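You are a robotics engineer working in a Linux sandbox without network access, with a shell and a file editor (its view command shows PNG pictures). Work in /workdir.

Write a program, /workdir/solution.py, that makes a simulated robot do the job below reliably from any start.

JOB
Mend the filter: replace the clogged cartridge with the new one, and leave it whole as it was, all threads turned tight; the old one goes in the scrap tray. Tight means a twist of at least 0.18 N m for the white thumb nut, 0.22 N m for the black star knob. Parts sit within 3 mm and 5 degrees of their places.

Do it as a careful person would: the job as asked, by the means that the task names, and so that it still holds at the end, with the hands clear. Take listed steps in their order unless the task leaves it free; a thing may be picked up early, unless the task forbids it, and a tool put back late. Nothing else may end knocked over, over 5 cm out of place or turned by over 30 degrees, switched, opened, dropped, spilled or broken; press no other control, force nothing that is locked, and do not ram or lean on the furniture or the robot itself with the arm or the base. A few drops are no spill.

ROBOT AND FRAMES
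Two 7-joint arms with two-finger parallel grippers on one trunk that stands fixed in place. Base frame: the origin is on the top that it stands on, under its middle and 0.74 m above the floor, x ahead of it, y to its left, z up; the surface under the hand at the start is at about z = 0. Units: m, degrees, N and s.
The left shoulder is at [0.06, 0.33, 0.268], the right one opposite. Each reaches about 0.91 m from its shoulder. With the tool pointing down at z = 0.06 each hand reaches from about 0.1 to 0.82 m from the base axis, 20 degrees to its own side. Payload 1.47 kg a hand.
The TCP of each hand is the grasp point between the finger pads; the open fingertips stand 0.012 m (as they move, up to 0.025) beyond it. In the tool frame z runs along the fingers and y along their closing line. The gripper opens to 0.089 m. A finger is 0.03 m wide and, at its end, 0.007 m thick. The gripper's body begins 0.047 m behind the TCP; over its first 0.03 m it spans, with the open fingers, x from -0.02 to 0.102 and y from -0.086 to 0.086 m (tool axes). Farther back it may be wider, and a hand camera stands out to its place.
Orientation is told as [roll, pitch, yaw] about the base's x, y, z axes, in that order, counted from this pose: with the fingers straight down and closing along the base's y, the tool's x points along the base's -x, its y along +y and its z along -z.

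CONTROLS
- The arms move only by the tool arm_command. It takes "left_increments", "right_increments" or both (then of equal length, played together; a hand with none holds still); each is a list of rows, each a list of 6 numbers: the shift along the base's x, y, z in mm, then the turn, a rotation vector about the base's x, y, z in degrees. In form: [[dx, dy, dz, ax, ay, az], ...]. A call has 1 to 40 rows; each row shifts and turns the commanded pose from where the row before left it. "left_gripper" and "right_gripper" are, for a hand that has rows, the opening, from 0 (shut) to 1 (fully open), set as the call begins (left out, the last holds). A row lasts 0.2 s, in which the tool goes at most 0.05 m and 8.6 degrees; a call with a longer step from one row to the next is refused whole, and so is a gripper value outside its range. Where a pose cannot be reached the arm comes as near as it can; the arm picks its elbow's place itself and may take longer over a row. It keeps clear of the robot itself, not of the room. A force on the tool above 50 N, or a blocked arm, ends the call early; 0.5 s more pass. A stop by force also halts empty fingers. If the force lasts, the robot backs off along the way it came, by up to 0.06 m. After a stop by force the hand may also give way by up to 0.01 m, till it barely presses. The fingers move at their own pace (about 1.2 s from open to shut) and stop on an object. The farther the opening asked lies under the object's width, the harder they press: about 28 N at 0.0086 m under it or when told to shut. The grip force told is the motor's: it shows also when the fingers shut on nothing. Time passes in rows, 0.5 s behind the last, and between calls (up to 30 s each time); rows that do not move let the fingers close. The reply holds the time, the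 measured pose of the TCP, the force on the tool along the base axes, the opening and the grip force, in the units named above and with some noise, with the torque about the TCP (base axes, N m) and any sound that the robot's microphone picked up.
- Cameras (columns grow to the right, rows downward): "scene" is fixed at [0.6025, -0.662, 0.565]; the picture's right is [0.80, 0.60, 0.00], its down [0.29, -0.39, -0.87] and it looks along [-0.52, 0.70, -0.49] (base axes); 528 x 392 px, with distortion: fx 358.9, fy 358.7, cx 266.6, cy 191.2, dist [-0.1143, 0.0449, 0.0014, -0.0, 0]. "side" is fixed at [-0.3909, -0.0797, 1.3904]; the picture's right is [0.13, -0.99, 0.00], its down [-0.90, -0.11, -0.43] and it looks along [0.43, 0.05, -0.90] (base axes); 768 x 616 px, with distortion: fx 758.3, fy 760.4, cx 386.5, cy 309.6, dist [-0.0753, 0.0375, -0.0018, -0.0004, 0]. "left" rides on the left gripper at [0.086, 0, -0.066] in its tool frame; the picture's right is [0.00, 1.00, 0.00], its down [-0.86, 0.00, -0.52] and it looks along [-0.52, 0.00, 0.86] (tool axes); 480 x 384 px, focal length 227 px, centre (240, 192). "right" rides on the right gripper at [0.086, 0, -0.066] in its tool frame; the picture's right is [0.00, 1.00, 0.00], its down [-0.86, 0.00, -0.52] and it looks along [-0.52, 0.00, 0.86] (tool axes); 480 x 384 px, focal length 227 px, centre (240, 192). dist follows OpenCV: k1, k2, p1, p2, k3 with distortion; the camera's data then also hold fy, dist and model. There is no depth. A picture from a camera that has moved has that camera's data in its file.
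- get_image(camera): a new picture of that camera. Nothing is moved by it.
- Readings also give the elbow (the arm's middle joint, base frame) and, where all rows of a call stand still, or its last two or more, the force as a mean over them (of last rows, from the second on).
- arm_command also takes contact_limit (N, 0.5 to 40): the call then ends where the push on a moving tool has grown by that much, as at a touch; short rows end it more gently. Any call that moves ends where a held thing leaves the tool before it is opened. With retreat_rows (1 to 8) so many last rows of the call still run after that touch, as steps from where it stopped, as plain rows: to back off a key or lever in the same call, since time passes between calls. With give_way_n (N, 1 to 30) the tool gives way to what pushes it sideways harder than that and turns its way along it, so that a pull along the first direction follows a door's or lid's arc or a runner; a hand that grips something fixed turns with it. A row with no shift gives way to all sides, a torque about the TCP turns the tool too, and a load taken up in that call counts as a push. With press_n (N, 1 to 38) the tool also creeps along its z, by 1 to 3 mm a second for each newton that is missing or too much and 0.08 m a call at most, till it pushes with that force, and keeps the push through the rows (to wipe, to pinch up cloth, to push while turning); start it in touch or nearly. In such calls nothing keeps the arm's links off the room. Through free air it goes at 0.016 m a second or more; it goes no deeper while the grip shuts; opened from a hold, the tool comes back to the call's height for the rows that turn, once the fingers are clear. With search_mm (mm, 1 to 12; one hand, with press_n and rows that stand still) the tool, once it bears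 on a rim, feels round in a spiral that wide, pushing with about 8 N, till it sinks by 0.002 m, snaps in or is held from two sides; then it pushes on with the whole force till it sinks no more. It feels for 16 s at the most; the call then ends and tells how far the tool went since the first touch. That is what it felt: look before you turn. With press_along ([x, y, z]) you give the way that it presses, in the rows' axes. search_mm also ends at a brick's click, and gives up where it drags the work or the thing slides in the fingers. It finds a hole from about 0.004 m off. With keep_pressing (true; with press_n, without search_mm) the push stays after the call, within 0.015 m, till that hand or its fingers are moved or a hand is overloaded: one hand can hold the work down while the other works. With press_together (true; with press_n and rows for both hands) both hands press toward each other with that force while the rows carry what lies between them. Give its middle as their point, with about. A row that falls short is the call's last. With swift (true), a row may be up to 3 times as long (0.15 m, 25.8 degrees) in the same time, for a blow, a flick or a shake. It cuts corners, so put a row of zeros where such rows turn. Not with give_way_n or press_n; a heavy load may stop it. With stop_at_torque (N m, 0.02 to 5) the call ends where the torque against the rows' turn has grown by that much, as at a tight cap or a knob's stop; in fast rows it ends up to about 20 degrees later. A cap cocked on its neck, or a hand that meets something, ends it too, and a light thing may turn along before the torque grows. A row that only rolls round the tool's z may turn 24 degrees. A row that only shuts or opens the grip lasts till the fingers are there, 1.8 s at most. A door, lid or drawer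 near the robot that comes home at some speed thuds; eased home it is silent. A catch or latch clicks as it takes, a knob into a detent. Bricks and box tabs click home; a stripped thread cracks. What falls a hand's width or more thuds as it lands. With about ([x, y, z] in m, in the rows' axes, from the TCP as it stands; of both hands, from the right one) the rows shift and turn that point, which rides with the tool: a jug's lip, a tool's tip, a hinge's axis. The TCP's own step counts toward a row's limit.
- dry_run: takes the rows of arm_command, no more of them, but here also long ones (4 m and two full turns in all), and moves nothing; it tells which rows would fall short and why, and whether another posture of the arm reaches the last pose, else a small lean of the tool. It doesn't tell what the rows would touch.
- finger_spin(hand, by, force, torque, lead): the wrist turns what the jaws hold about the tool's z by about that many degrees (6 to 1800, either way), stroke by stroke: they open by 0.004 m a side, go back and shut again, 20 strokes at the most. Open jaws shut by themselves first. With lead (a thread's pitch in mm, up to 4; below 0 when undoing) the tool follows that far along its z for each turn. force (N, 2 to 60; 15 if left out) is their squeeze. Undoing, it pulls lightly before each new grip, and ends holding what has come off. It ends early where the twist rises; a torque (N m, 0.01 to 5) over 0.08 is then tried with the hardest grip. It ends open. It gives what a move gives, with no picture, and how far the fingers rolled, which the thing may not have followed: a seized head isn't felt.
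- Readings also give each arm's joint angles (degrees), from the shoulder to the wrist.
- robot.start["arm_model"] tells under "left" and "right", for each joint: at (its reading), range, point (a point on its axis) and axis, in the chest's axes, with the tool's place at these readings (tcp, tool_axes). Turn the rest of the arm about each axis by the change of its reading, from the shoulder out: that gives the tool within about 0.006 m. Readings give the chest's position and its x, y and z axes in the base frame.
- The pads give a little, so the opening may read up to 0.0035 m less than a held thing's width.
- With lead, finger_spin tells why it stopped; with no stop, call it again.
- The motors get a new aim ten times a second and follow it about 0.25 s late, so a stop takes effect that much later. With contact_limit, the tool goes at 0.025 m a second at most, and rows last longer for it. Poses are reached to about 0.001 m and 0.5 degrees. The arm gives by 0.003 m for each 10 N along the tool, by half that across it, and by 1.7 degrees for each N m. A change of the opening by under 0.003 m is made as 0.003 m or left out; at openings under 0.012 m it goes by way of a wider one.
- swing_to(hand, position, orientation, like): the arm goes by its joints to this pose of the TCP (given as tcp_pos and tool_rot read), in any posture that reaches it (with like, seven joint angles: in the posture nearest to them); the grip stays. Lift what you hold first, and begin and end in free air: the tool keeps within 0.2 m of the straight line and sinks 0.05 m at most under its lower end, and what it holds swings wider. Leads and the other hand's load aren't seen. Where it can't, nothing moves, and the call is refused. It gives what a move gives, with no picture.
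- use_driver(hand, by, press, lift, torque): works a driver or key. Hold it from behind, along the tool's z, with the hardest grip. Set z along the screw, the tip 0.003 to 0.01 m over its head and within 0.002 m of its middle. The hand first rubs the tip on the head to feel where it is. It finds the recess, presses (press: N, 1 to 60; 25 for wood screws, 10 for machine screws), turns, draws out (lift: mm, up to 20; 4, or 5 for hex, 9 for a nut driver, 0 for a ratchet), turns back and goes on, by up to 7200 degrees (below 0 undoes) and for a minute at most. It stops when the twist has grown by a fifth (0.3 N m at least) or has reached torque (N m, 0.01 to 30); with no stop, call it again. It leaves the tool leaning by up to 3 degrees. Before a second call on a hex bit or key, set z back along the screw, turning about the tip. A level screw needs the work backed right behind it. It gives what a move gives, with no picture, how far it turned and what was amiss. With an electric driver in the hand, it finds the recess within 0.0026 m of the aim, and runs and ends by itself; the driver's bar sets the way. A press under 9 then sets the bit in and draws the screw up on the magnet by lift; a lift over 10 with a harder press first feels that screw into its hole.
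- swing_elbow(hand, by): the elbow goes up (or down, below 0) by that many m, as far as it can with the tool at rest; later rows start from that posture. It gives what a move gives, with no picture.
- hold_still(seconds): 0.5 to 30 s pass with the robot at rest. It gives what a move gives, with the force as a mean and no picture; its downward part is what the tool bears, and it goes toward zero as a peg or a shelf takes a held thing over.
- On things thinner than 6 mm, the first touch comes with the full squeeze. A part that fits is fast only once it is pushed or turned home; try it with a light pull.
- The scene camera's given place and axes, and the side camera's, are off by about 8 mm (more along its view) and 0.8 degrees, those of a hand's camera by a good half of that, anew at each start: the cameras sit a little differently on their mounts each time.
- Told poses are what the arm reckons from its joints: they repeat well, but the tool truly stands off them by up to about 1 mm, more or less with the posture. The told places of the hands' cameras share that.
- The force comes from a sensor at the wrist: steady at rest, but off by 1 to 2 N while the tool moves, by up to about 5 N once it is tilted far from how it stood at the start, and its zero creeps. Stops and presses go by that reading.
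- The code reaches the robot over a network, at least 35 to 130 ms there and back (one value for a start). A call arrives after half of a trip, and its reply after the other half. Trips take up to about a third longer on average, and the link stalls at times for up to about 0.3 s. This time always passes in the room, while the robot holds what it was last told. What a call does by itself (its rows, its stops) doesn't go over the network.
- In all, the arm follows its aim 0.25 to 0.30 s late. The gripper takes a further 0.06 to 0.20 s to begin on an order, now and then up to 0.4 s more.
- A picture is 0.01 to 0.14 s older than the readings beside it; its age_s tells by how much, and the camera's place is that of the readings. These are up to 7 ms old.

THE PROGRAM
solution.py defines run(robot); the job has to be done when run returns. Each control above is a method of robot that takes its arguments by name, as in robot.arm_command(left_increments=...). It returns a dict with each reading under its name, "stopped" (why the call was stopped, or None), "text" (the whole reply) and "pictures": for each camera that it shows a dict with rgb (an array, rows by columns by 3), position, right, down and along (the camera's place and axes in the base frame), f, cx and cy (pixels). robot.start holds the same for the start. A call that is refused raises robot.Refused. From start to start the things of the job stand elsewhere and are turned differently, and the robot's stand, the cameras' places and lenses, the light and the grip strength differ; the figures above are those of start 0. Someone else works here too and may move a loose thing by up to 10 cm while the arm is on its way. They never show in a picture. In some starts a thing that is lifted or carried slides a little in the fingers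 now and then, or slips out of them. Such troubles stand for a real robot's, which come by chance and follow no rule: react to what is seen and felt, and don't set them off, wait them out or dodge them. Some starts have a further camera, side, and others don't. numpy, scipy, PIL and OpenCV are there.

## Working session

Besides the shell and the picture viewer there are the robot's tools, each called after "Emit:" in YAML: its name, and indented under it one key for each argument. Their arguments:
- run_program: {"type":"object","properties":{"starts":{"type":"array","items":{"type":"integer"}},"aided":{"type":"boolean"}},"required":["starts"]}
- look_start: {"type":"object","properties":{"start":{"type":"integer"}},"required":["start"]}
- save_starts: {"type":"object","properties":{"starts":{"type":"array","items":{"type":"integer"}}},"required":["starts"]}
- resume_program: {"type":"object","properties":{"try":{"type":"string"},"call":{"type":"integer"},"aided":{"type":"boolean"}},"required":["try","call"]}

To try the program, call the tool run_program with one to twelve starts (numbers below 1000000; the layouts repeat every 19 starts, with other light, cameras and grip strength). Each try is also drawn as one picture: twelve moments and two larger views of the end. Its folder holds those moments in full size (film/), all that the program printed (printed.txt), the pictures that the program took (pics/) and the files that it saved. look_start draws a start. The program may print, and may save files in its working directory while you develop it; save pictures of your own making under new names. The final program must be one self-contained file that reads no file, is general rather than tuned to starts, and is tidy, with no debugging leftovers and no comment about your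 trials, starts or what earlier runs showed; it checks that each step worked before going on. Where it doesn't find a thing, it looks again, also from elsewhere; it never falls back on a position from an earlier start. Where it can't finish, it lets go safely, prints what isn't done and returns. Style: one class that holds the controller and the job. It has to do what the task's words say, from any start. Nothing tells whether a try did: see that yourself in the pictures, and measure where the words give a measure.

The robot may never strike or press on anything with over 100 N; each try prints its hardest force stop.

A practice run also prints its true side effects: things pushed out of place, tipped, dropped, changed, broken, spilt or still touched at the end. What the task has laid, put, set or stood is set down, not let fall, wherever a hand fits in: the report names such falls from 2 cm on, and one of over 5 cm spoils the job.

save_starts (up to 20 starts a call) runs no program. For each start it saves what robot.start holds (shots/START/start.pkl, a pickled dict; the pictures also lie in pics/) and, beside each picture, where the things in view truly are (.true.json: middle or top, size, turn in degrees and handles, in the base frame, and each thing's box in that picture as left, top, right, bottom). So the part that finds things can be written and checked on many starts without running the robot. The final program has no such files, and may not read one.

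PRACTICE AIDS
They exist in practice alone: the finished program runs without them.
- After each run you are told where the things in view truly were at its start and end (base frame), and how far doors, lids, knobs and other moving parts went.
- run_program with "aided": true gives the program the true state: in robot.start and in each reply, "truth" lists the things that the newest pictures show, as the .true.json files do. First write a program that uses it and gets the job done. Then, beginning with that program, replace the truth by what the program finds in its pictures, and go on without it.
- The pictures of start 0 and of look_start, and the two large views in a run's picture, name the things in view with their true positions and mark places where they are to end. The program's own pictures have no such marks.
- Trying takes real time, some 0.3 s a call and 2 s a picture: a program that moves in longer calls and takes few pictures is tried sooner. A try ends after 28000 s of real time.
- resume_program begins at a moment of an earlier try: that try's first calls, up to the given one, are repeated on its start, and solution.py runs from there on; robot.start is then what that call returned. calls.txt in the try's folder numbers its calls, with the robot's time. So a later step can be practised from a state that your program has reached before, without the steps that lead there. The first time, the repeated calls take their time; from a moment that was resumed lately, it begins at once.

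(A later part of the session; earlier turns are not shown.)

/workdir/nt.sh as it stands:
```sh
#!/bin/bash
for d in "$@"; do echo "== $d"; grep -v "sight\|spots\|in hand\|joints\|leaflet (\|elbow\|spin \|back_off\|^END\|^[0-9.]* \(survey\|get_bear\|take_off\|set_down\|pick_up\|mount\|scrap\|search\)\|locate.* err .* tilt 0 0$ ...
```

Emit:
run_program:
  starts: [101,1,2,3,4,5,6,8,9,11,13,17]
  aided: true

```text
start 101: the program ran to its end; ended at 1673 s after 552 calls; force stops 0; side effects: none; picture: runs/052_start101/film.png
truly, at the start (base frame, m): cartridge middle [0.255, -0.208, 0.03], turned -50.0 degrees; clear filter bell middle [0.22, -0.03, 0.091], turned -90.0 degrees; white thumb nut middle [0.22, -0.03, 0.104], turned -90.0 degrees; black star knob middle [0.22, -0.03, 0.161], turned -90.0 degrees; clogged cartridge middle [0.22, -0.03, 0.064], turned -90.0 degrees; filter scrap top [0.24, 0.305, 0.004], turned -90.0 degrees; leaflet middle [0.464, -0.34, 0.133], turned -82.0 degrees; scrap tray middle [0.24, 0.305, 0.015], turned -90.0 degrees
truly, at the end (base frame, m): cartridge middle [0.22, -0.03, 0.064], turned -176.0 degrees; clear filter bell middle [0.699, -0.034, 0.031], turned -74.0 degrees; white thumb nut middle [0.22, -0.03, 0.104], turned -73.0 degrees; black star knob middle [0.37, 0.094, 0.014], turned 125.0 degrees; clogged cartridge middle [0.246, 0.305, 0.034], turned -51.0 degrees; filter scrap top [0.24, 0.305, 0.004], turned -90.0 degrees
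Stopped: the bell is nowhere to be seen. Not done: bell to the filter, knob to the filter

start 1: the program ran to its end; ended at 1316 s after 371 calls; force stops 0; side effects: none; picture: runs/052_start1/film.png
truly, at the start (base frame, m): cartridge middle [0.256, -0.177, 0.03], turned 70.0 degrees; clear filter bell middle [0.22, -0.03, 0.091], turned -90.0 degrees; white thumb nut middle [0.22, -0.03, 0.104], turned -90.0 degrees; black star knob middle [0.22, -0.03, 0.161], turned -90.0 degrees; clogged cartridge middle [0.22, -0.03, 0.064], turned -90.0 degrees; filter scrap top [0.24, 0.305, 0.004], turned -90.0 degrees; leaflet middle [0.481, -0.262, 0.133], turned -86.0 degrees; scrap tray middle [0.24, 0.305, 0.015], turned -90.0 degrees
truly, at the end (base frame, m): cartridge middle [0.22, -0.03, 0.064], turned 50.0 degrees; clear filter bell middle [0.22, -0.03, 0.091], turned -89.0 degrees; white thumb nut middle [0.22, -0.03, 0.104], turned 75.0 degrees; black star knob middle [0.22, -0.03, 0.161], turned 59.0 degrees; clogged cartridge middle [0.246, 0.304, 0.034], turned -70.0 degrees; filter scrap top [0.24, 0.305, 0.004], turned -90.0 degrees

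start 2: the program ran to its end; ended at 1223 s after 281 calls; force stops 0; side effects: none; picture: runs/052_start2/film.png
truly, at the start (base frame, m): cartridge middle [0.238, -0.319, 0.03], turned 156.0 degrees; clear filter bell middle [0.22, -0.03, 0.091], turned -90.0 degrees; white thumb nut middle [0.22, -0.03, 0.104], turned -90.0 degrees; black star knob middle [0.22, -0.03, 0.161], turned -90.0 degrees; clogged cartridge middle [0.22, -0.03, 0.064], turned -90.0 degrees; filter scrap top [0.24, 0.305, 0.004], turned -90.0 degrees; leaflet middle [0.47, -0.115, 0.133], turned -94.0 degrees; scrap tray middle [0.24, 0.305, 0.015], turned -90.0 degrees
truly, at the end (base frame, m): cartridge middle [0.22, -0.03, 0.064], turned 62.0 degrees; clear filter bell middle [0.219, -0.03, 0.091], turned -89.0 degrees; white thumb nut middle [0.22, -0.03, 0.104], turned 76.0 degrees; black star knob middle [0.22, -0.03, 0.161], turned -97.0 degrees; clogged cartridge middle [0.242, 0.306, 0.034], turned -20.0 degrees; filter scrap top [0.24, 0.305, 0.004], turned -90.0 degrees

start 3: the program ran to its end; ended at 1194 s after 287 calls; force stops 0; side effects: none; picture: runs/052_start3/film.png
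truly, at the start (base frame, m): cartridge middle [0.182, -0.316, 0.03], turned 140.0 degrees; clear filter bell middle [0.22, -0.03, 0.091], turned -90.0 degrees; white thumb nut middle [0.22, -0.03, 0.104], turned -90.0 degrees; black star knob middle [0.22, -0.03, 0.161], turned -90.0 degrees; clogged cartridge middle [0.22, -0.03, 0.064], turned -90.0 degrees; filter scrap top [0.24, 0.305, 0.004], turned -90.0 degrees; leaflet middle [0.462, -0.34, 0.133], turned -108.0 degrees; scrap tray middle [0.24, 0.305, 0.015], turned -90.0 degrees
truly, at the end (base frame, m): cartridge middle [0.22, -0.03, 0.064], turned -169.0 degrees; clear filter bell middle [0.219, -0.03, 0.091], turned -44.0 degrees; white thumb nut middle [0.22, -0.03, 0.104], turned 108.0 degrees; black star knob middle [0.22, -0.03, 0.161], turned -101.0 degrees; clogged cartridge middle [0.245, 0.298, 0.034], turned -30.0 degrees; filter scrap top [0.24, 0.305, 0.004], turned -90.0 degrees

start 4: the program ran to its end; ended at 1203 s after 287 calls; force stops 0; side effects: none; picture: runs/052_start4/film.png
truly, at the start (base frame, m): cartridge middle [0.248, 0.069, 0.03], turned 3.0 degrees; clear filter bell middle [0.177, -0.064, 0.091], turned 135.0 degrees; white thumb nut middle [0.177, -0.064, 0.104], turned 135.0 degrees; black star knob middle [0.177, -0.064, 0.161], turned 135.0 degrees; clogged cartridge middle [0.177, -0.064, 0.064], turned 135.0 degrees; filter scrap top [0.4, -0.315, 0.004], turned 135.0 degrees; scrap tray middle [0.4, -0.315, 0.015], turned 135.0 degrees
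truly, at the end (base frame, m): cartridge middle [0.177, -0.064, 0.064], turned 16.0 degrees; clear filter bell middle [0.177, -0.065, 0.091], turned 134.0 degrees; white thumb nut middle [0.177, -0.064, 0.104], turned 107.0 degrees; black star knob middle [0.177, -0.064, 0.161], turned -92.0 degrees; clogged cartridge middle [0.402, -0.311, 0.034], turned -125.0 degrees; filter scrap top [0.4, -0.315, 0.004], turned 135.0 degrees

start 5: the program ran to its end; ended at 1422 s after 390 calls; force stops 0; side effects: none; picture: runs/052_start5/film.png
truly, at the start (base frame, m): cartridge middle [0.215, -0.269, 0.03], turned -119.0 degrees; clear filter bell middle [0.22, -0.03, 0.091], turned -90.0 degrees; white thumb nut middle [0.22, -0.03, 0.104], turned -90.0 degrees; black star knob middle [0.22, -0.03, 0.161], turned -90.0 degrees; clogged cartridge middle [0.22, -0.03, 0.064], turned -90.0 degrees; filter scrap top [0.24, 0.305, 0.004], turned -90.0 degrees; leaflet middle [0.479, -0.108, 0.133], turned -94.0 degrees; scrap tray middle [0.24, 0.305, 0.015], turned -90.0 degrees
truly, at the end (base frame, m): cartridge middle [0.22, -0.03, 0.064], turned 153.0 degrees; clear filter bell middle [0.22, -0.03, 0.091], turned -154.0 degrees; white thumb nut middle [0.22, -0.03, 0.104], turned 75.0 degrees; black star knob middle [0.22, -0.03, 0.161], turned 39.0 degrees; clogged cartridge middle [0.243, 0.31, 0.034], turned -20.0 degrees; filter scrap top [0.24, 0.305, 0.004], turned -90.0 degrees

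start 6: the program ran to its end; ended at 1290 s after 369 calls; force stops 0; side effects: none; picture: runs/052_start6/film.png
truly, at the start (base frame, m): cartridge middle [0.255, -0.208, 0.03], turned -50.0 degrees; clear filter bell middle [0.22, -0.03, 0.091], turned -90.0 degrees; white thumb nut middle [0.22, -0.03, 0.104], turned -90.0 degrees; black star knob middle [0.22, -0.03, 0.161], turned -90.0 degrees; clogged cartridge middle [0.22, -0.03, 0.064], turned -90.0 degrees; filter scrap top [0.24, 0.305, 0.004], turned -90.0 degrees; leaflet middle [0.464, -0.34, 0.133], turned -82.0 degrees; scrap tray middle [0.24, 0.305, 0.015], turned -90.0 degrees
truly, at the end (base frame, m): cartridge middle [0.22, -0.03, 0.064], turned -180.0 degrees; clear filter bell middle [0.22, -0.03, 0.091], turned -75.0 degrees; white thumb nut middle [0.22, -0.03, 0.104], turned 74.0 degrees; black star knob middle [0.22, -0.03, 0.161], turned 59.0 degrees; clogged cartridge middle [0.241, 0.303, 0.034], turned -51.0 degrees; filter scrap top [0.24, 0.305, 0.004], turned -90.0 degrees

start 8: the program ran to its end; ended at 1934 s after 589 calls; force stops 0; side effects: none; picture: runs/052_start8/film.png
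truly, at the start (base frame, m): cartridge middle [0.265, -0.12, 0.03], turned -121.0 degrees; clear filter bell middle [0.22, 0.02, 0.091], turned -90.0 degrees; white thumb nut middle [0.22, 0.02, 0.104], turned -90.0 degrees; black star knob middle [0.22, 0.02, 0.161], turned -90.0 degrees; clogged cartridge middle [0.22, 0.02, 0.064], turned -90.0 degrees; filter scrap top [0.24, 0.355, 0.004], turned -90.0 degrees; leaflet middle [0.493, -0.199, 0.133], turned -104.0 degrees; scrap tray middle [0.24, 0.355, 0.015], turned -90.0 degrees
truly, at the end (base frame, m): cartridge middle [0.22, 0.021, 0.064], turned -120.0 degrees; clear filter bell middle [0.223, 0.016, 0.096], turned -103.0 degrees; white thumb nut middle [0.22, 0.02, 0.104], turned 72.0 degrees; black star knob middle [0.22, 0.02, 0.167], turned 167.0 degrees; clogged cartridge middle [0.244, 0.358, 0.034], turned -45.0 degrees; filter scrap top [0.24, 0.355, 0.004], turned -90.0 degrees

start 9: the program ran to its end; ended at 1413 s after 361 calls; force stops 0; side effects: none; picture: runs/052_start9/film.png
truly, at the start (base frame, m): cartridge middle [0.336, -0.159, 0.03], turned 90.0 degrees; clear filter bell middle [0.247, -0.078, 0.091], turned -45.0 degrees; white thumb nut middle [0.247, -0.078, 0.104], turned -45.0 degrees; black star knob middle [0.247, -0.078, 0.161], turned -45.0 degrees; clogged cartridge middle [0.247, -0.078, 0.064], turned -45.0 degrees; filter scrap top [0.025, 0.173, 0.004], turned -45.0 degrees; leaflet middle [0.489, 0.025, 0.133], turned -37.0 degrees
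truly, at the end (base frame, m): cartridge middle [0.248, -0.077, 0.064], turned 34.0 degrees; clear filter bell middle [0.247, -0.077, 0.091], turned -46.0 degrees; white thumb nut middle [0.247, -0.078, 0.104], turned -97.0 degrees; black star knob middle [0.247, -0.078, 0.161], turned -101.0 degrees; clogged cartridge middle [0.022, 0.169, 0.034], turned -115.0 degrees; filter scrap top [0.025, 0.173, 0.004], turned -45.0 degrees

start 11: the program ran to its end; ended at 1373 s after 388 calls; force stops 0; side effects: none; picture: runs/052_start11/film.png
truly, at the start (base frame, m): cartridge middle [0.271, -0.145, 0.03], turned -101.0 degrees; clear filter bell middle [0.22, -0.03, 0.091], turned -90.0 degrees; white thumb nut middle [0.22, -0.03, 0.104], turned -90.0 degrees; black star knob middle [0.22, -0.03, 0.161], turned -90.0 degrees; clogged cartridge middle [0.22, -0.03, 0.064], turned -90.0 degrees; filter scrap top [0.24, 0.305, 0.004], turned -90.0 degrees; leaflet middle [0.504, -0.178, 0.133], turned -103.0 degrees; scrap tray middle [0.24, 0.305, 0.015], turned -90.0 degrees
truly, at the end (base frame, m): cartridge middle [0.22, -0.03, 0.064], turned -114.0 degrees; clear filter bell middle [0.22, -0.031, 0.091], turned -88.0 degrees; white thumb nut middle [0.22, -0.03, 0.104], turned -42.0 degrees; black star knob middle [0.22, -0.03, 0.161], turned 59.0 degrees; clogged cartridge middle [0.244, 0.31, 0.034], turned -81.0 degrees; filter scrap top [0.24, 0.305, 0.004], turned -90.0 degrees

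start 13: the program ran to its end; ended at 1260 s after 342 calls; force stops 0; side effects: none; picture: runs/052_start13/film.png
truly, at the start (base frame, m): cartridge middle [0.358, -0.32, 0.03], turned -16.0 degrees; clear filter bell middle [0.247, -0.078, 0.091], turned -45.0 degrees; white thumb nut middle [0.247, -0.078, 0.104], turned -45.0 degrees; black star knob middle [0.247, -0.078, 0.161], turned -45.0 degrees; clogged cartridge middle [0.247, -0.078, 0.064], turned -45.0 degrees; filter scrap top [0.025, 0.173, 0.004], turned -45.0 degrees; leaflet middle [0.565, -0.059, 0.133], turned -61.0 degrees
truly, at the end (base frame, m): cartridge middle [0.248, -0.078, 0.064], turned -128.0 degrees; clear filter bell middle [0.248, -0.078, 0.091], turned -22.0 degrees; white thumb nut middle [0.247, -0.078, 0.104], turned 107.0 degrees; black star knob middle [0.247, -0.078, 0.161], turned -63.0 degrees; clogged cartridge middle [0.025, 0.177, 0.034], turned -51.0 degrees; filter scrap top [0.025, 0.173, 0.004], turned -45.0 degrees

start 17: the program ran to its end; ended at 1390 s after 345 calls; force stops 0; side effects: none; picture: runs/052_start17/film.png
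truly, at the start (base frame, m): cartridge middle [0.138, -0.198, 0.03], turned -174.0 degrees; clear filter bell middle [0.22, 0.02, 0.091], turned -90.0 degrees; white thumb nut middle [0.22, 0.02, 0.104], turned -90.0 degrees; black star knob middle [0.22, 0.02, 0.161], turned -90.0 degrees; clogged cartridge middle [0.22, 0.02, 0.064], turned -90.0 degrees; filter scrap top [0.24, 0.355, 0.004], turned -90.0 degrees; leaflet middle [0.436, -0.232, 0.133], turned -103.0 degrees; scrap tray middle [0.24, 0.355, 0.015], turned -90.0 degrees
truly, at the end (base frame, m): cartridge middle [0.22, 0.02, 0.064], turned -163.0 degrees; clear filter bell middle [0.22, 0.019, 0.091], turned -30.0 degrees; white thumb nut middle [0.22, 0.02, 0.104], turned -156.0 degrees; black star knob middle [0.22, 0.02, 0.161], turned -62.0 degrees; clogged cartridge middle [0.244, 0.351, 0.034], turned -20.0 degrees; filter scrap top [0.24, 0.355, 0.004], turned -90.0 degrees
```

```bash
cd /workdir && ls runs | tail -15 && W=175 ./nt.sh runs/052_start8 runs/052_start101 | grep -v "STOPPED stopped in row 3\|PROOF\|LONG PLAN" | sed 's/stopped in row 3 (.* hand): it sank.*//; s/ \+/ /g' | cut -c1-170
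```

```text
051_start76
051_start93
051_start98
052_start1
052_start101
052_start11
052_start13
052_start17
052_start2
052_start3
052_start4
052_start5
052_start6
052_start8
052_start9
== runs/052_start8
 263.7 SLID before knob [-0.9 -0.7 3.3] 1
 603.9 INJECT new cartridge 4.1 -1.4 -6.9
 608.1 SLID before new cartridge [3.8 0.3 4.8] 0
 614.6 SLID after new cartridge [4.5 0.1 4.1] 7
 641.2 SEARCHED new cartridge None [0.2192 0.0216 0.0895]
 662.6 INJECT nut 3.5 2.0 -3.1
 666.3 SLID before nut [0.2 0.5 4. ] 0
 674.2 SLID after nut [-1.1 -0.1 4.1] 3
 686.6 SEARCHED nut 
 886.5 INJECT bell 7.9 1.8 6.5
 890.4 SLID before bell [-10.8 0.4 10. ] 0
 900.1 SLID after bell [-11.5 -0.2 10.1] 5
 913.5 SEARCHED bell 
 919.9 SEARCHED bell 
 926.3 SEARCHED bell 
 929.2 locate bell [0.38] err [-1.7 5.4 -4.3] tilt 0 5
 943.9 INJECT knob 2.8 2.4 -1.1
 947.4 SLID before knob [-3.1 0.2 2.9] 0
 955.0 SLID after knob [-2.7 -0.8 3.2] 1
 965.9 SEARCHED knob 
TROUBLE mount the knob does not turn tight: the twist at the wrist rose to the torque asked for
 1108.7 examine rod knob True [0.61, 0.61, 0.61, 0.61] err [ 0.4 -1.2 -0.3] tilt 0 0
 1108.7 FOUND knob [0.2204 0.0188 0.1527] [0. 0. 1.] err [ 0.4 -1.2 -0.3] tilt 0 0
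TROUBLE mount the knob does not turn tight: the grip shut on nothing
 1474.7 examine rod knob True [0.61, 0.61, 0.61, 0.61] err [ 0.5 -2.1 -0.8] tilt 0 4
 1474.7 FOUND knob [0.2205 0.0189 0.1532] [0. 0. 1.] err [ 0.5 -2.1 -0.8] tilt 0 4
 1504.7 SLID before knob [-0.9 -0.7 0. ] 4
 1511.5 SLID after knob [-1.6 -0.3 -0.1] 4
TROUBLE mount the knob does not turn tight: the twist at the wrist rose to the torque asked for
 1684.1 examine rod knob True [0.6, 0.6, 0.6, 0.6] err [ 1.5 -1.1 -0.3] tilt 0 4
 1684.1 FOUND knob [0.2205 0.0189 0.1537] [0. 0. 1.] err [ 1.5 -1.1 -0.3] tilt 0 4
 1757.6 SEARCHED knob 
== runs/052_start101
 534.5 SLID after nut [ 0.1 -0.5 -3.4] 1
 602.8 INJECT new cartridge -0.8 1.9 0.0
 644.5 SEARCHED new cartridge None [ 0.2231 -0.0357 0.0834]
 665.4 INJECT nut -1.3 1.8 -4.3
 676.5 SLID after nut [-0.3 -0.4 -1.1] 4
 889.9 INJECT bell 11.5 2.2 5.3
 893.3 SLID before bell [-7.3 -0.1 11.4] 0
 897.9 CALL FAILED arm_command the bell slipped out of the fingers [ 0.2602 -0.039 0.3029] thud
TROUBLE mount the bell slipped out of the fingers
 907.7 examine rod bell False [0.09, 0.08, 0.09, 0.08] [0.699, -0.034, 0.031] 45
 947.7 examine bell [ 0.5352 -0.0752 0.103 ] 0.21 [ 0.7327 -0.0336 0.0232] [-1. 0.01 0. ] tilt 90 [[0.699, -0.034, 0.031], 45]
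 974.5 examine bell [ 0.6052 -0.0693 0.043 ] 0.2 [ 0.6775 -0.0364 -0.0042] [0.19 0.23 0.96] tilt 17 [[0.699, -0.034, 0.031], 45]
 1006.3 examine bell [-0.0677 0.0347 0.0272] 0.14 [-0.0026 0.0465 0.0765] [-0.73 -0.56 0.39] tilt 67 [[0.699, -0.034, 0.031], 45]
TROUBLE search there is no free way for the arm
TROUBLE search there is no free way for the arm
 1050.9 examine rod bell False [0.09, 0.09, 0.09, 0.09] [0.699, -0.034, 0.031] 45
 1102.9 examine bell [ 0.6602 -0.0418 0.103 ] 0.45 [ 0.6697 -0.0375 -0.0188] [0.58 0.05 0.81] tilt 36 [[0.699, -0.034, 0.031], 45]
 1102.9 FOUND bell [ 0.6697 -0.0375 -0.0188] [0.5802 0.0467 0.8131] err [ 3.5 -0.8 -3.9] tilt 36 45
TROUBLE pick_up the bell cannot be reached
TROUBLE pick_up the bell cannot be reached
TROUBLE pick_up the bell cannot be reached
 1129.9 examine rod bell False [0.08, 0.09, 0.08, 0.09] [0.699, -0.034, 0.031] 45
 1164.3 examine bell [ 0.6401 -0.0156 0.0268] 0.18 [ 0.7407 -0.0297 0.0661] [-0.89 -0.09 -0.44] tilt 116 [[0.699, -0.034, 0.031], 45]
 1196.1 examine bell [0.5943 0.0316 0.103 ] 0.15 [ 0.7347 -0.0364 0.0413] [-0.97 0.05 -0.25] tilt 104 [[0.699, -0.034, 0.031], 45]
 1221.6 examine bell [ 0.6357 -0.0436 0.029 ] 0.31 [ 0.6759 -0.0229 -0.0208] [ 0.53 -0.1 0.84] tilt 33 [[0.699, -0.034, 0.031], 45]
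 1267.6 examine bell [ 0.5857 -0.0275 0.103 ] 0.24 [ 0.746 -0.0401 0.0318] [-0.99 0.12 0. ] tilt 90 [[0.699, -0.034, 0.031], 45]
 1267.6 FOUND bell [ 0.6759 -0.0229 -0.0208] [ 0.5321 -0.1023 0.8405] err [ 6.9 5.4 -4.3] tilt 33 45
TROUBLE pick_up the bell cannot be reached
TROUBLE pick_up the bell cannot be reached
TROUBLE pick_up the bell cannot be reached
 1288.9 examine rod bell False [0.09, 0.09, 0.09, 0.09] [0.699, -0.034, 0.031] 45
 1323.3 examine bell [ 0.65 -0.0289 0.015 ] 0.21 [ 0.749 -0.027 0.021] [-1. -0.09 0. ] tilt 90 [[0.699, -0.034, 0.031], 45]
 1353.4 examine bell [0.6379 0.0163 0.0397] 0.21 [ 0.7522 -0.0292 0.0442] [-0.93 -0.05 -0.37] tilt 112 [[0.699, -0.034, 0.031], 45]
TROUBLE search there is no free way for the arm
 1377.0 examine rod bell False [0.09, 0.09, 0.09, 0.09] [0.699, -0.034, 0.031] 45
 1411.1 examine bell [ 0.6432 -0.0107 0.0275] 0.19 [ 0.7498 -0.0253 0.0456] [-0.91 -0.1 -0.39] tilt 113 [[0.699, -0.034, 0.031], 45]
 1454.8 examine bell [ 0.6444 -0.0459 0.0233] 0.22 [0.6602 0.0221 0.0818] [-0.07 -0.74 -0.67] tilt 132 [[0.699, -0.034, 0.031], 45]
TROUBLE search there is no free way for the arm
 1483.4 examine rod bell False [0.09, 0.08, 0.08, 0.09] [0.699, -0.034, 0.031] 45
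 1520.0 examine bell [ 0.6464 -0.0284 0.0173] 0.18 [ 0.7415 -0.0319 0.0662] [-0.9 -0.03 -0.44] tilt 116 [[0.699, -0.034, 0.031], 45]
 1551.0 examine bell [0.6361 0.0204 0.043 ] 0.21 [ 0.7505 -0.0325 0.0484] [-0.92 0.01 -0.4 ] tilt 114 [[0.699, -0.034, 0.031], 45]
 1568.9 swing off [13. 2. 0. 92. -0. 87. 5.] [ 7. 2. 6.5 91.4 -0.3 86.6 4.7] 0.002047807021753239
 1583.5 examine bell [0.5931 0.0225 0.103 ] 0.24 [ 0.6853 -0.0639 -0.0159] [0.38 0.36 0.85] tilt 32 [[0.699, -0.034, 0.031], 45]
 1625.9 examine bell [ 0.5857 -0.0265 0.103 ] 0.23 [ 0.7463 -0.0424 0.0337] [-0.98 0.22 0. ] tilt 90 [[0.699, -0.034, 0.031], 45]
TROUBLE search the bell is nowhere to be seen
Stopped: the bell is nowhere to be seen. Not done: bell to the filter, knob to the filter
```

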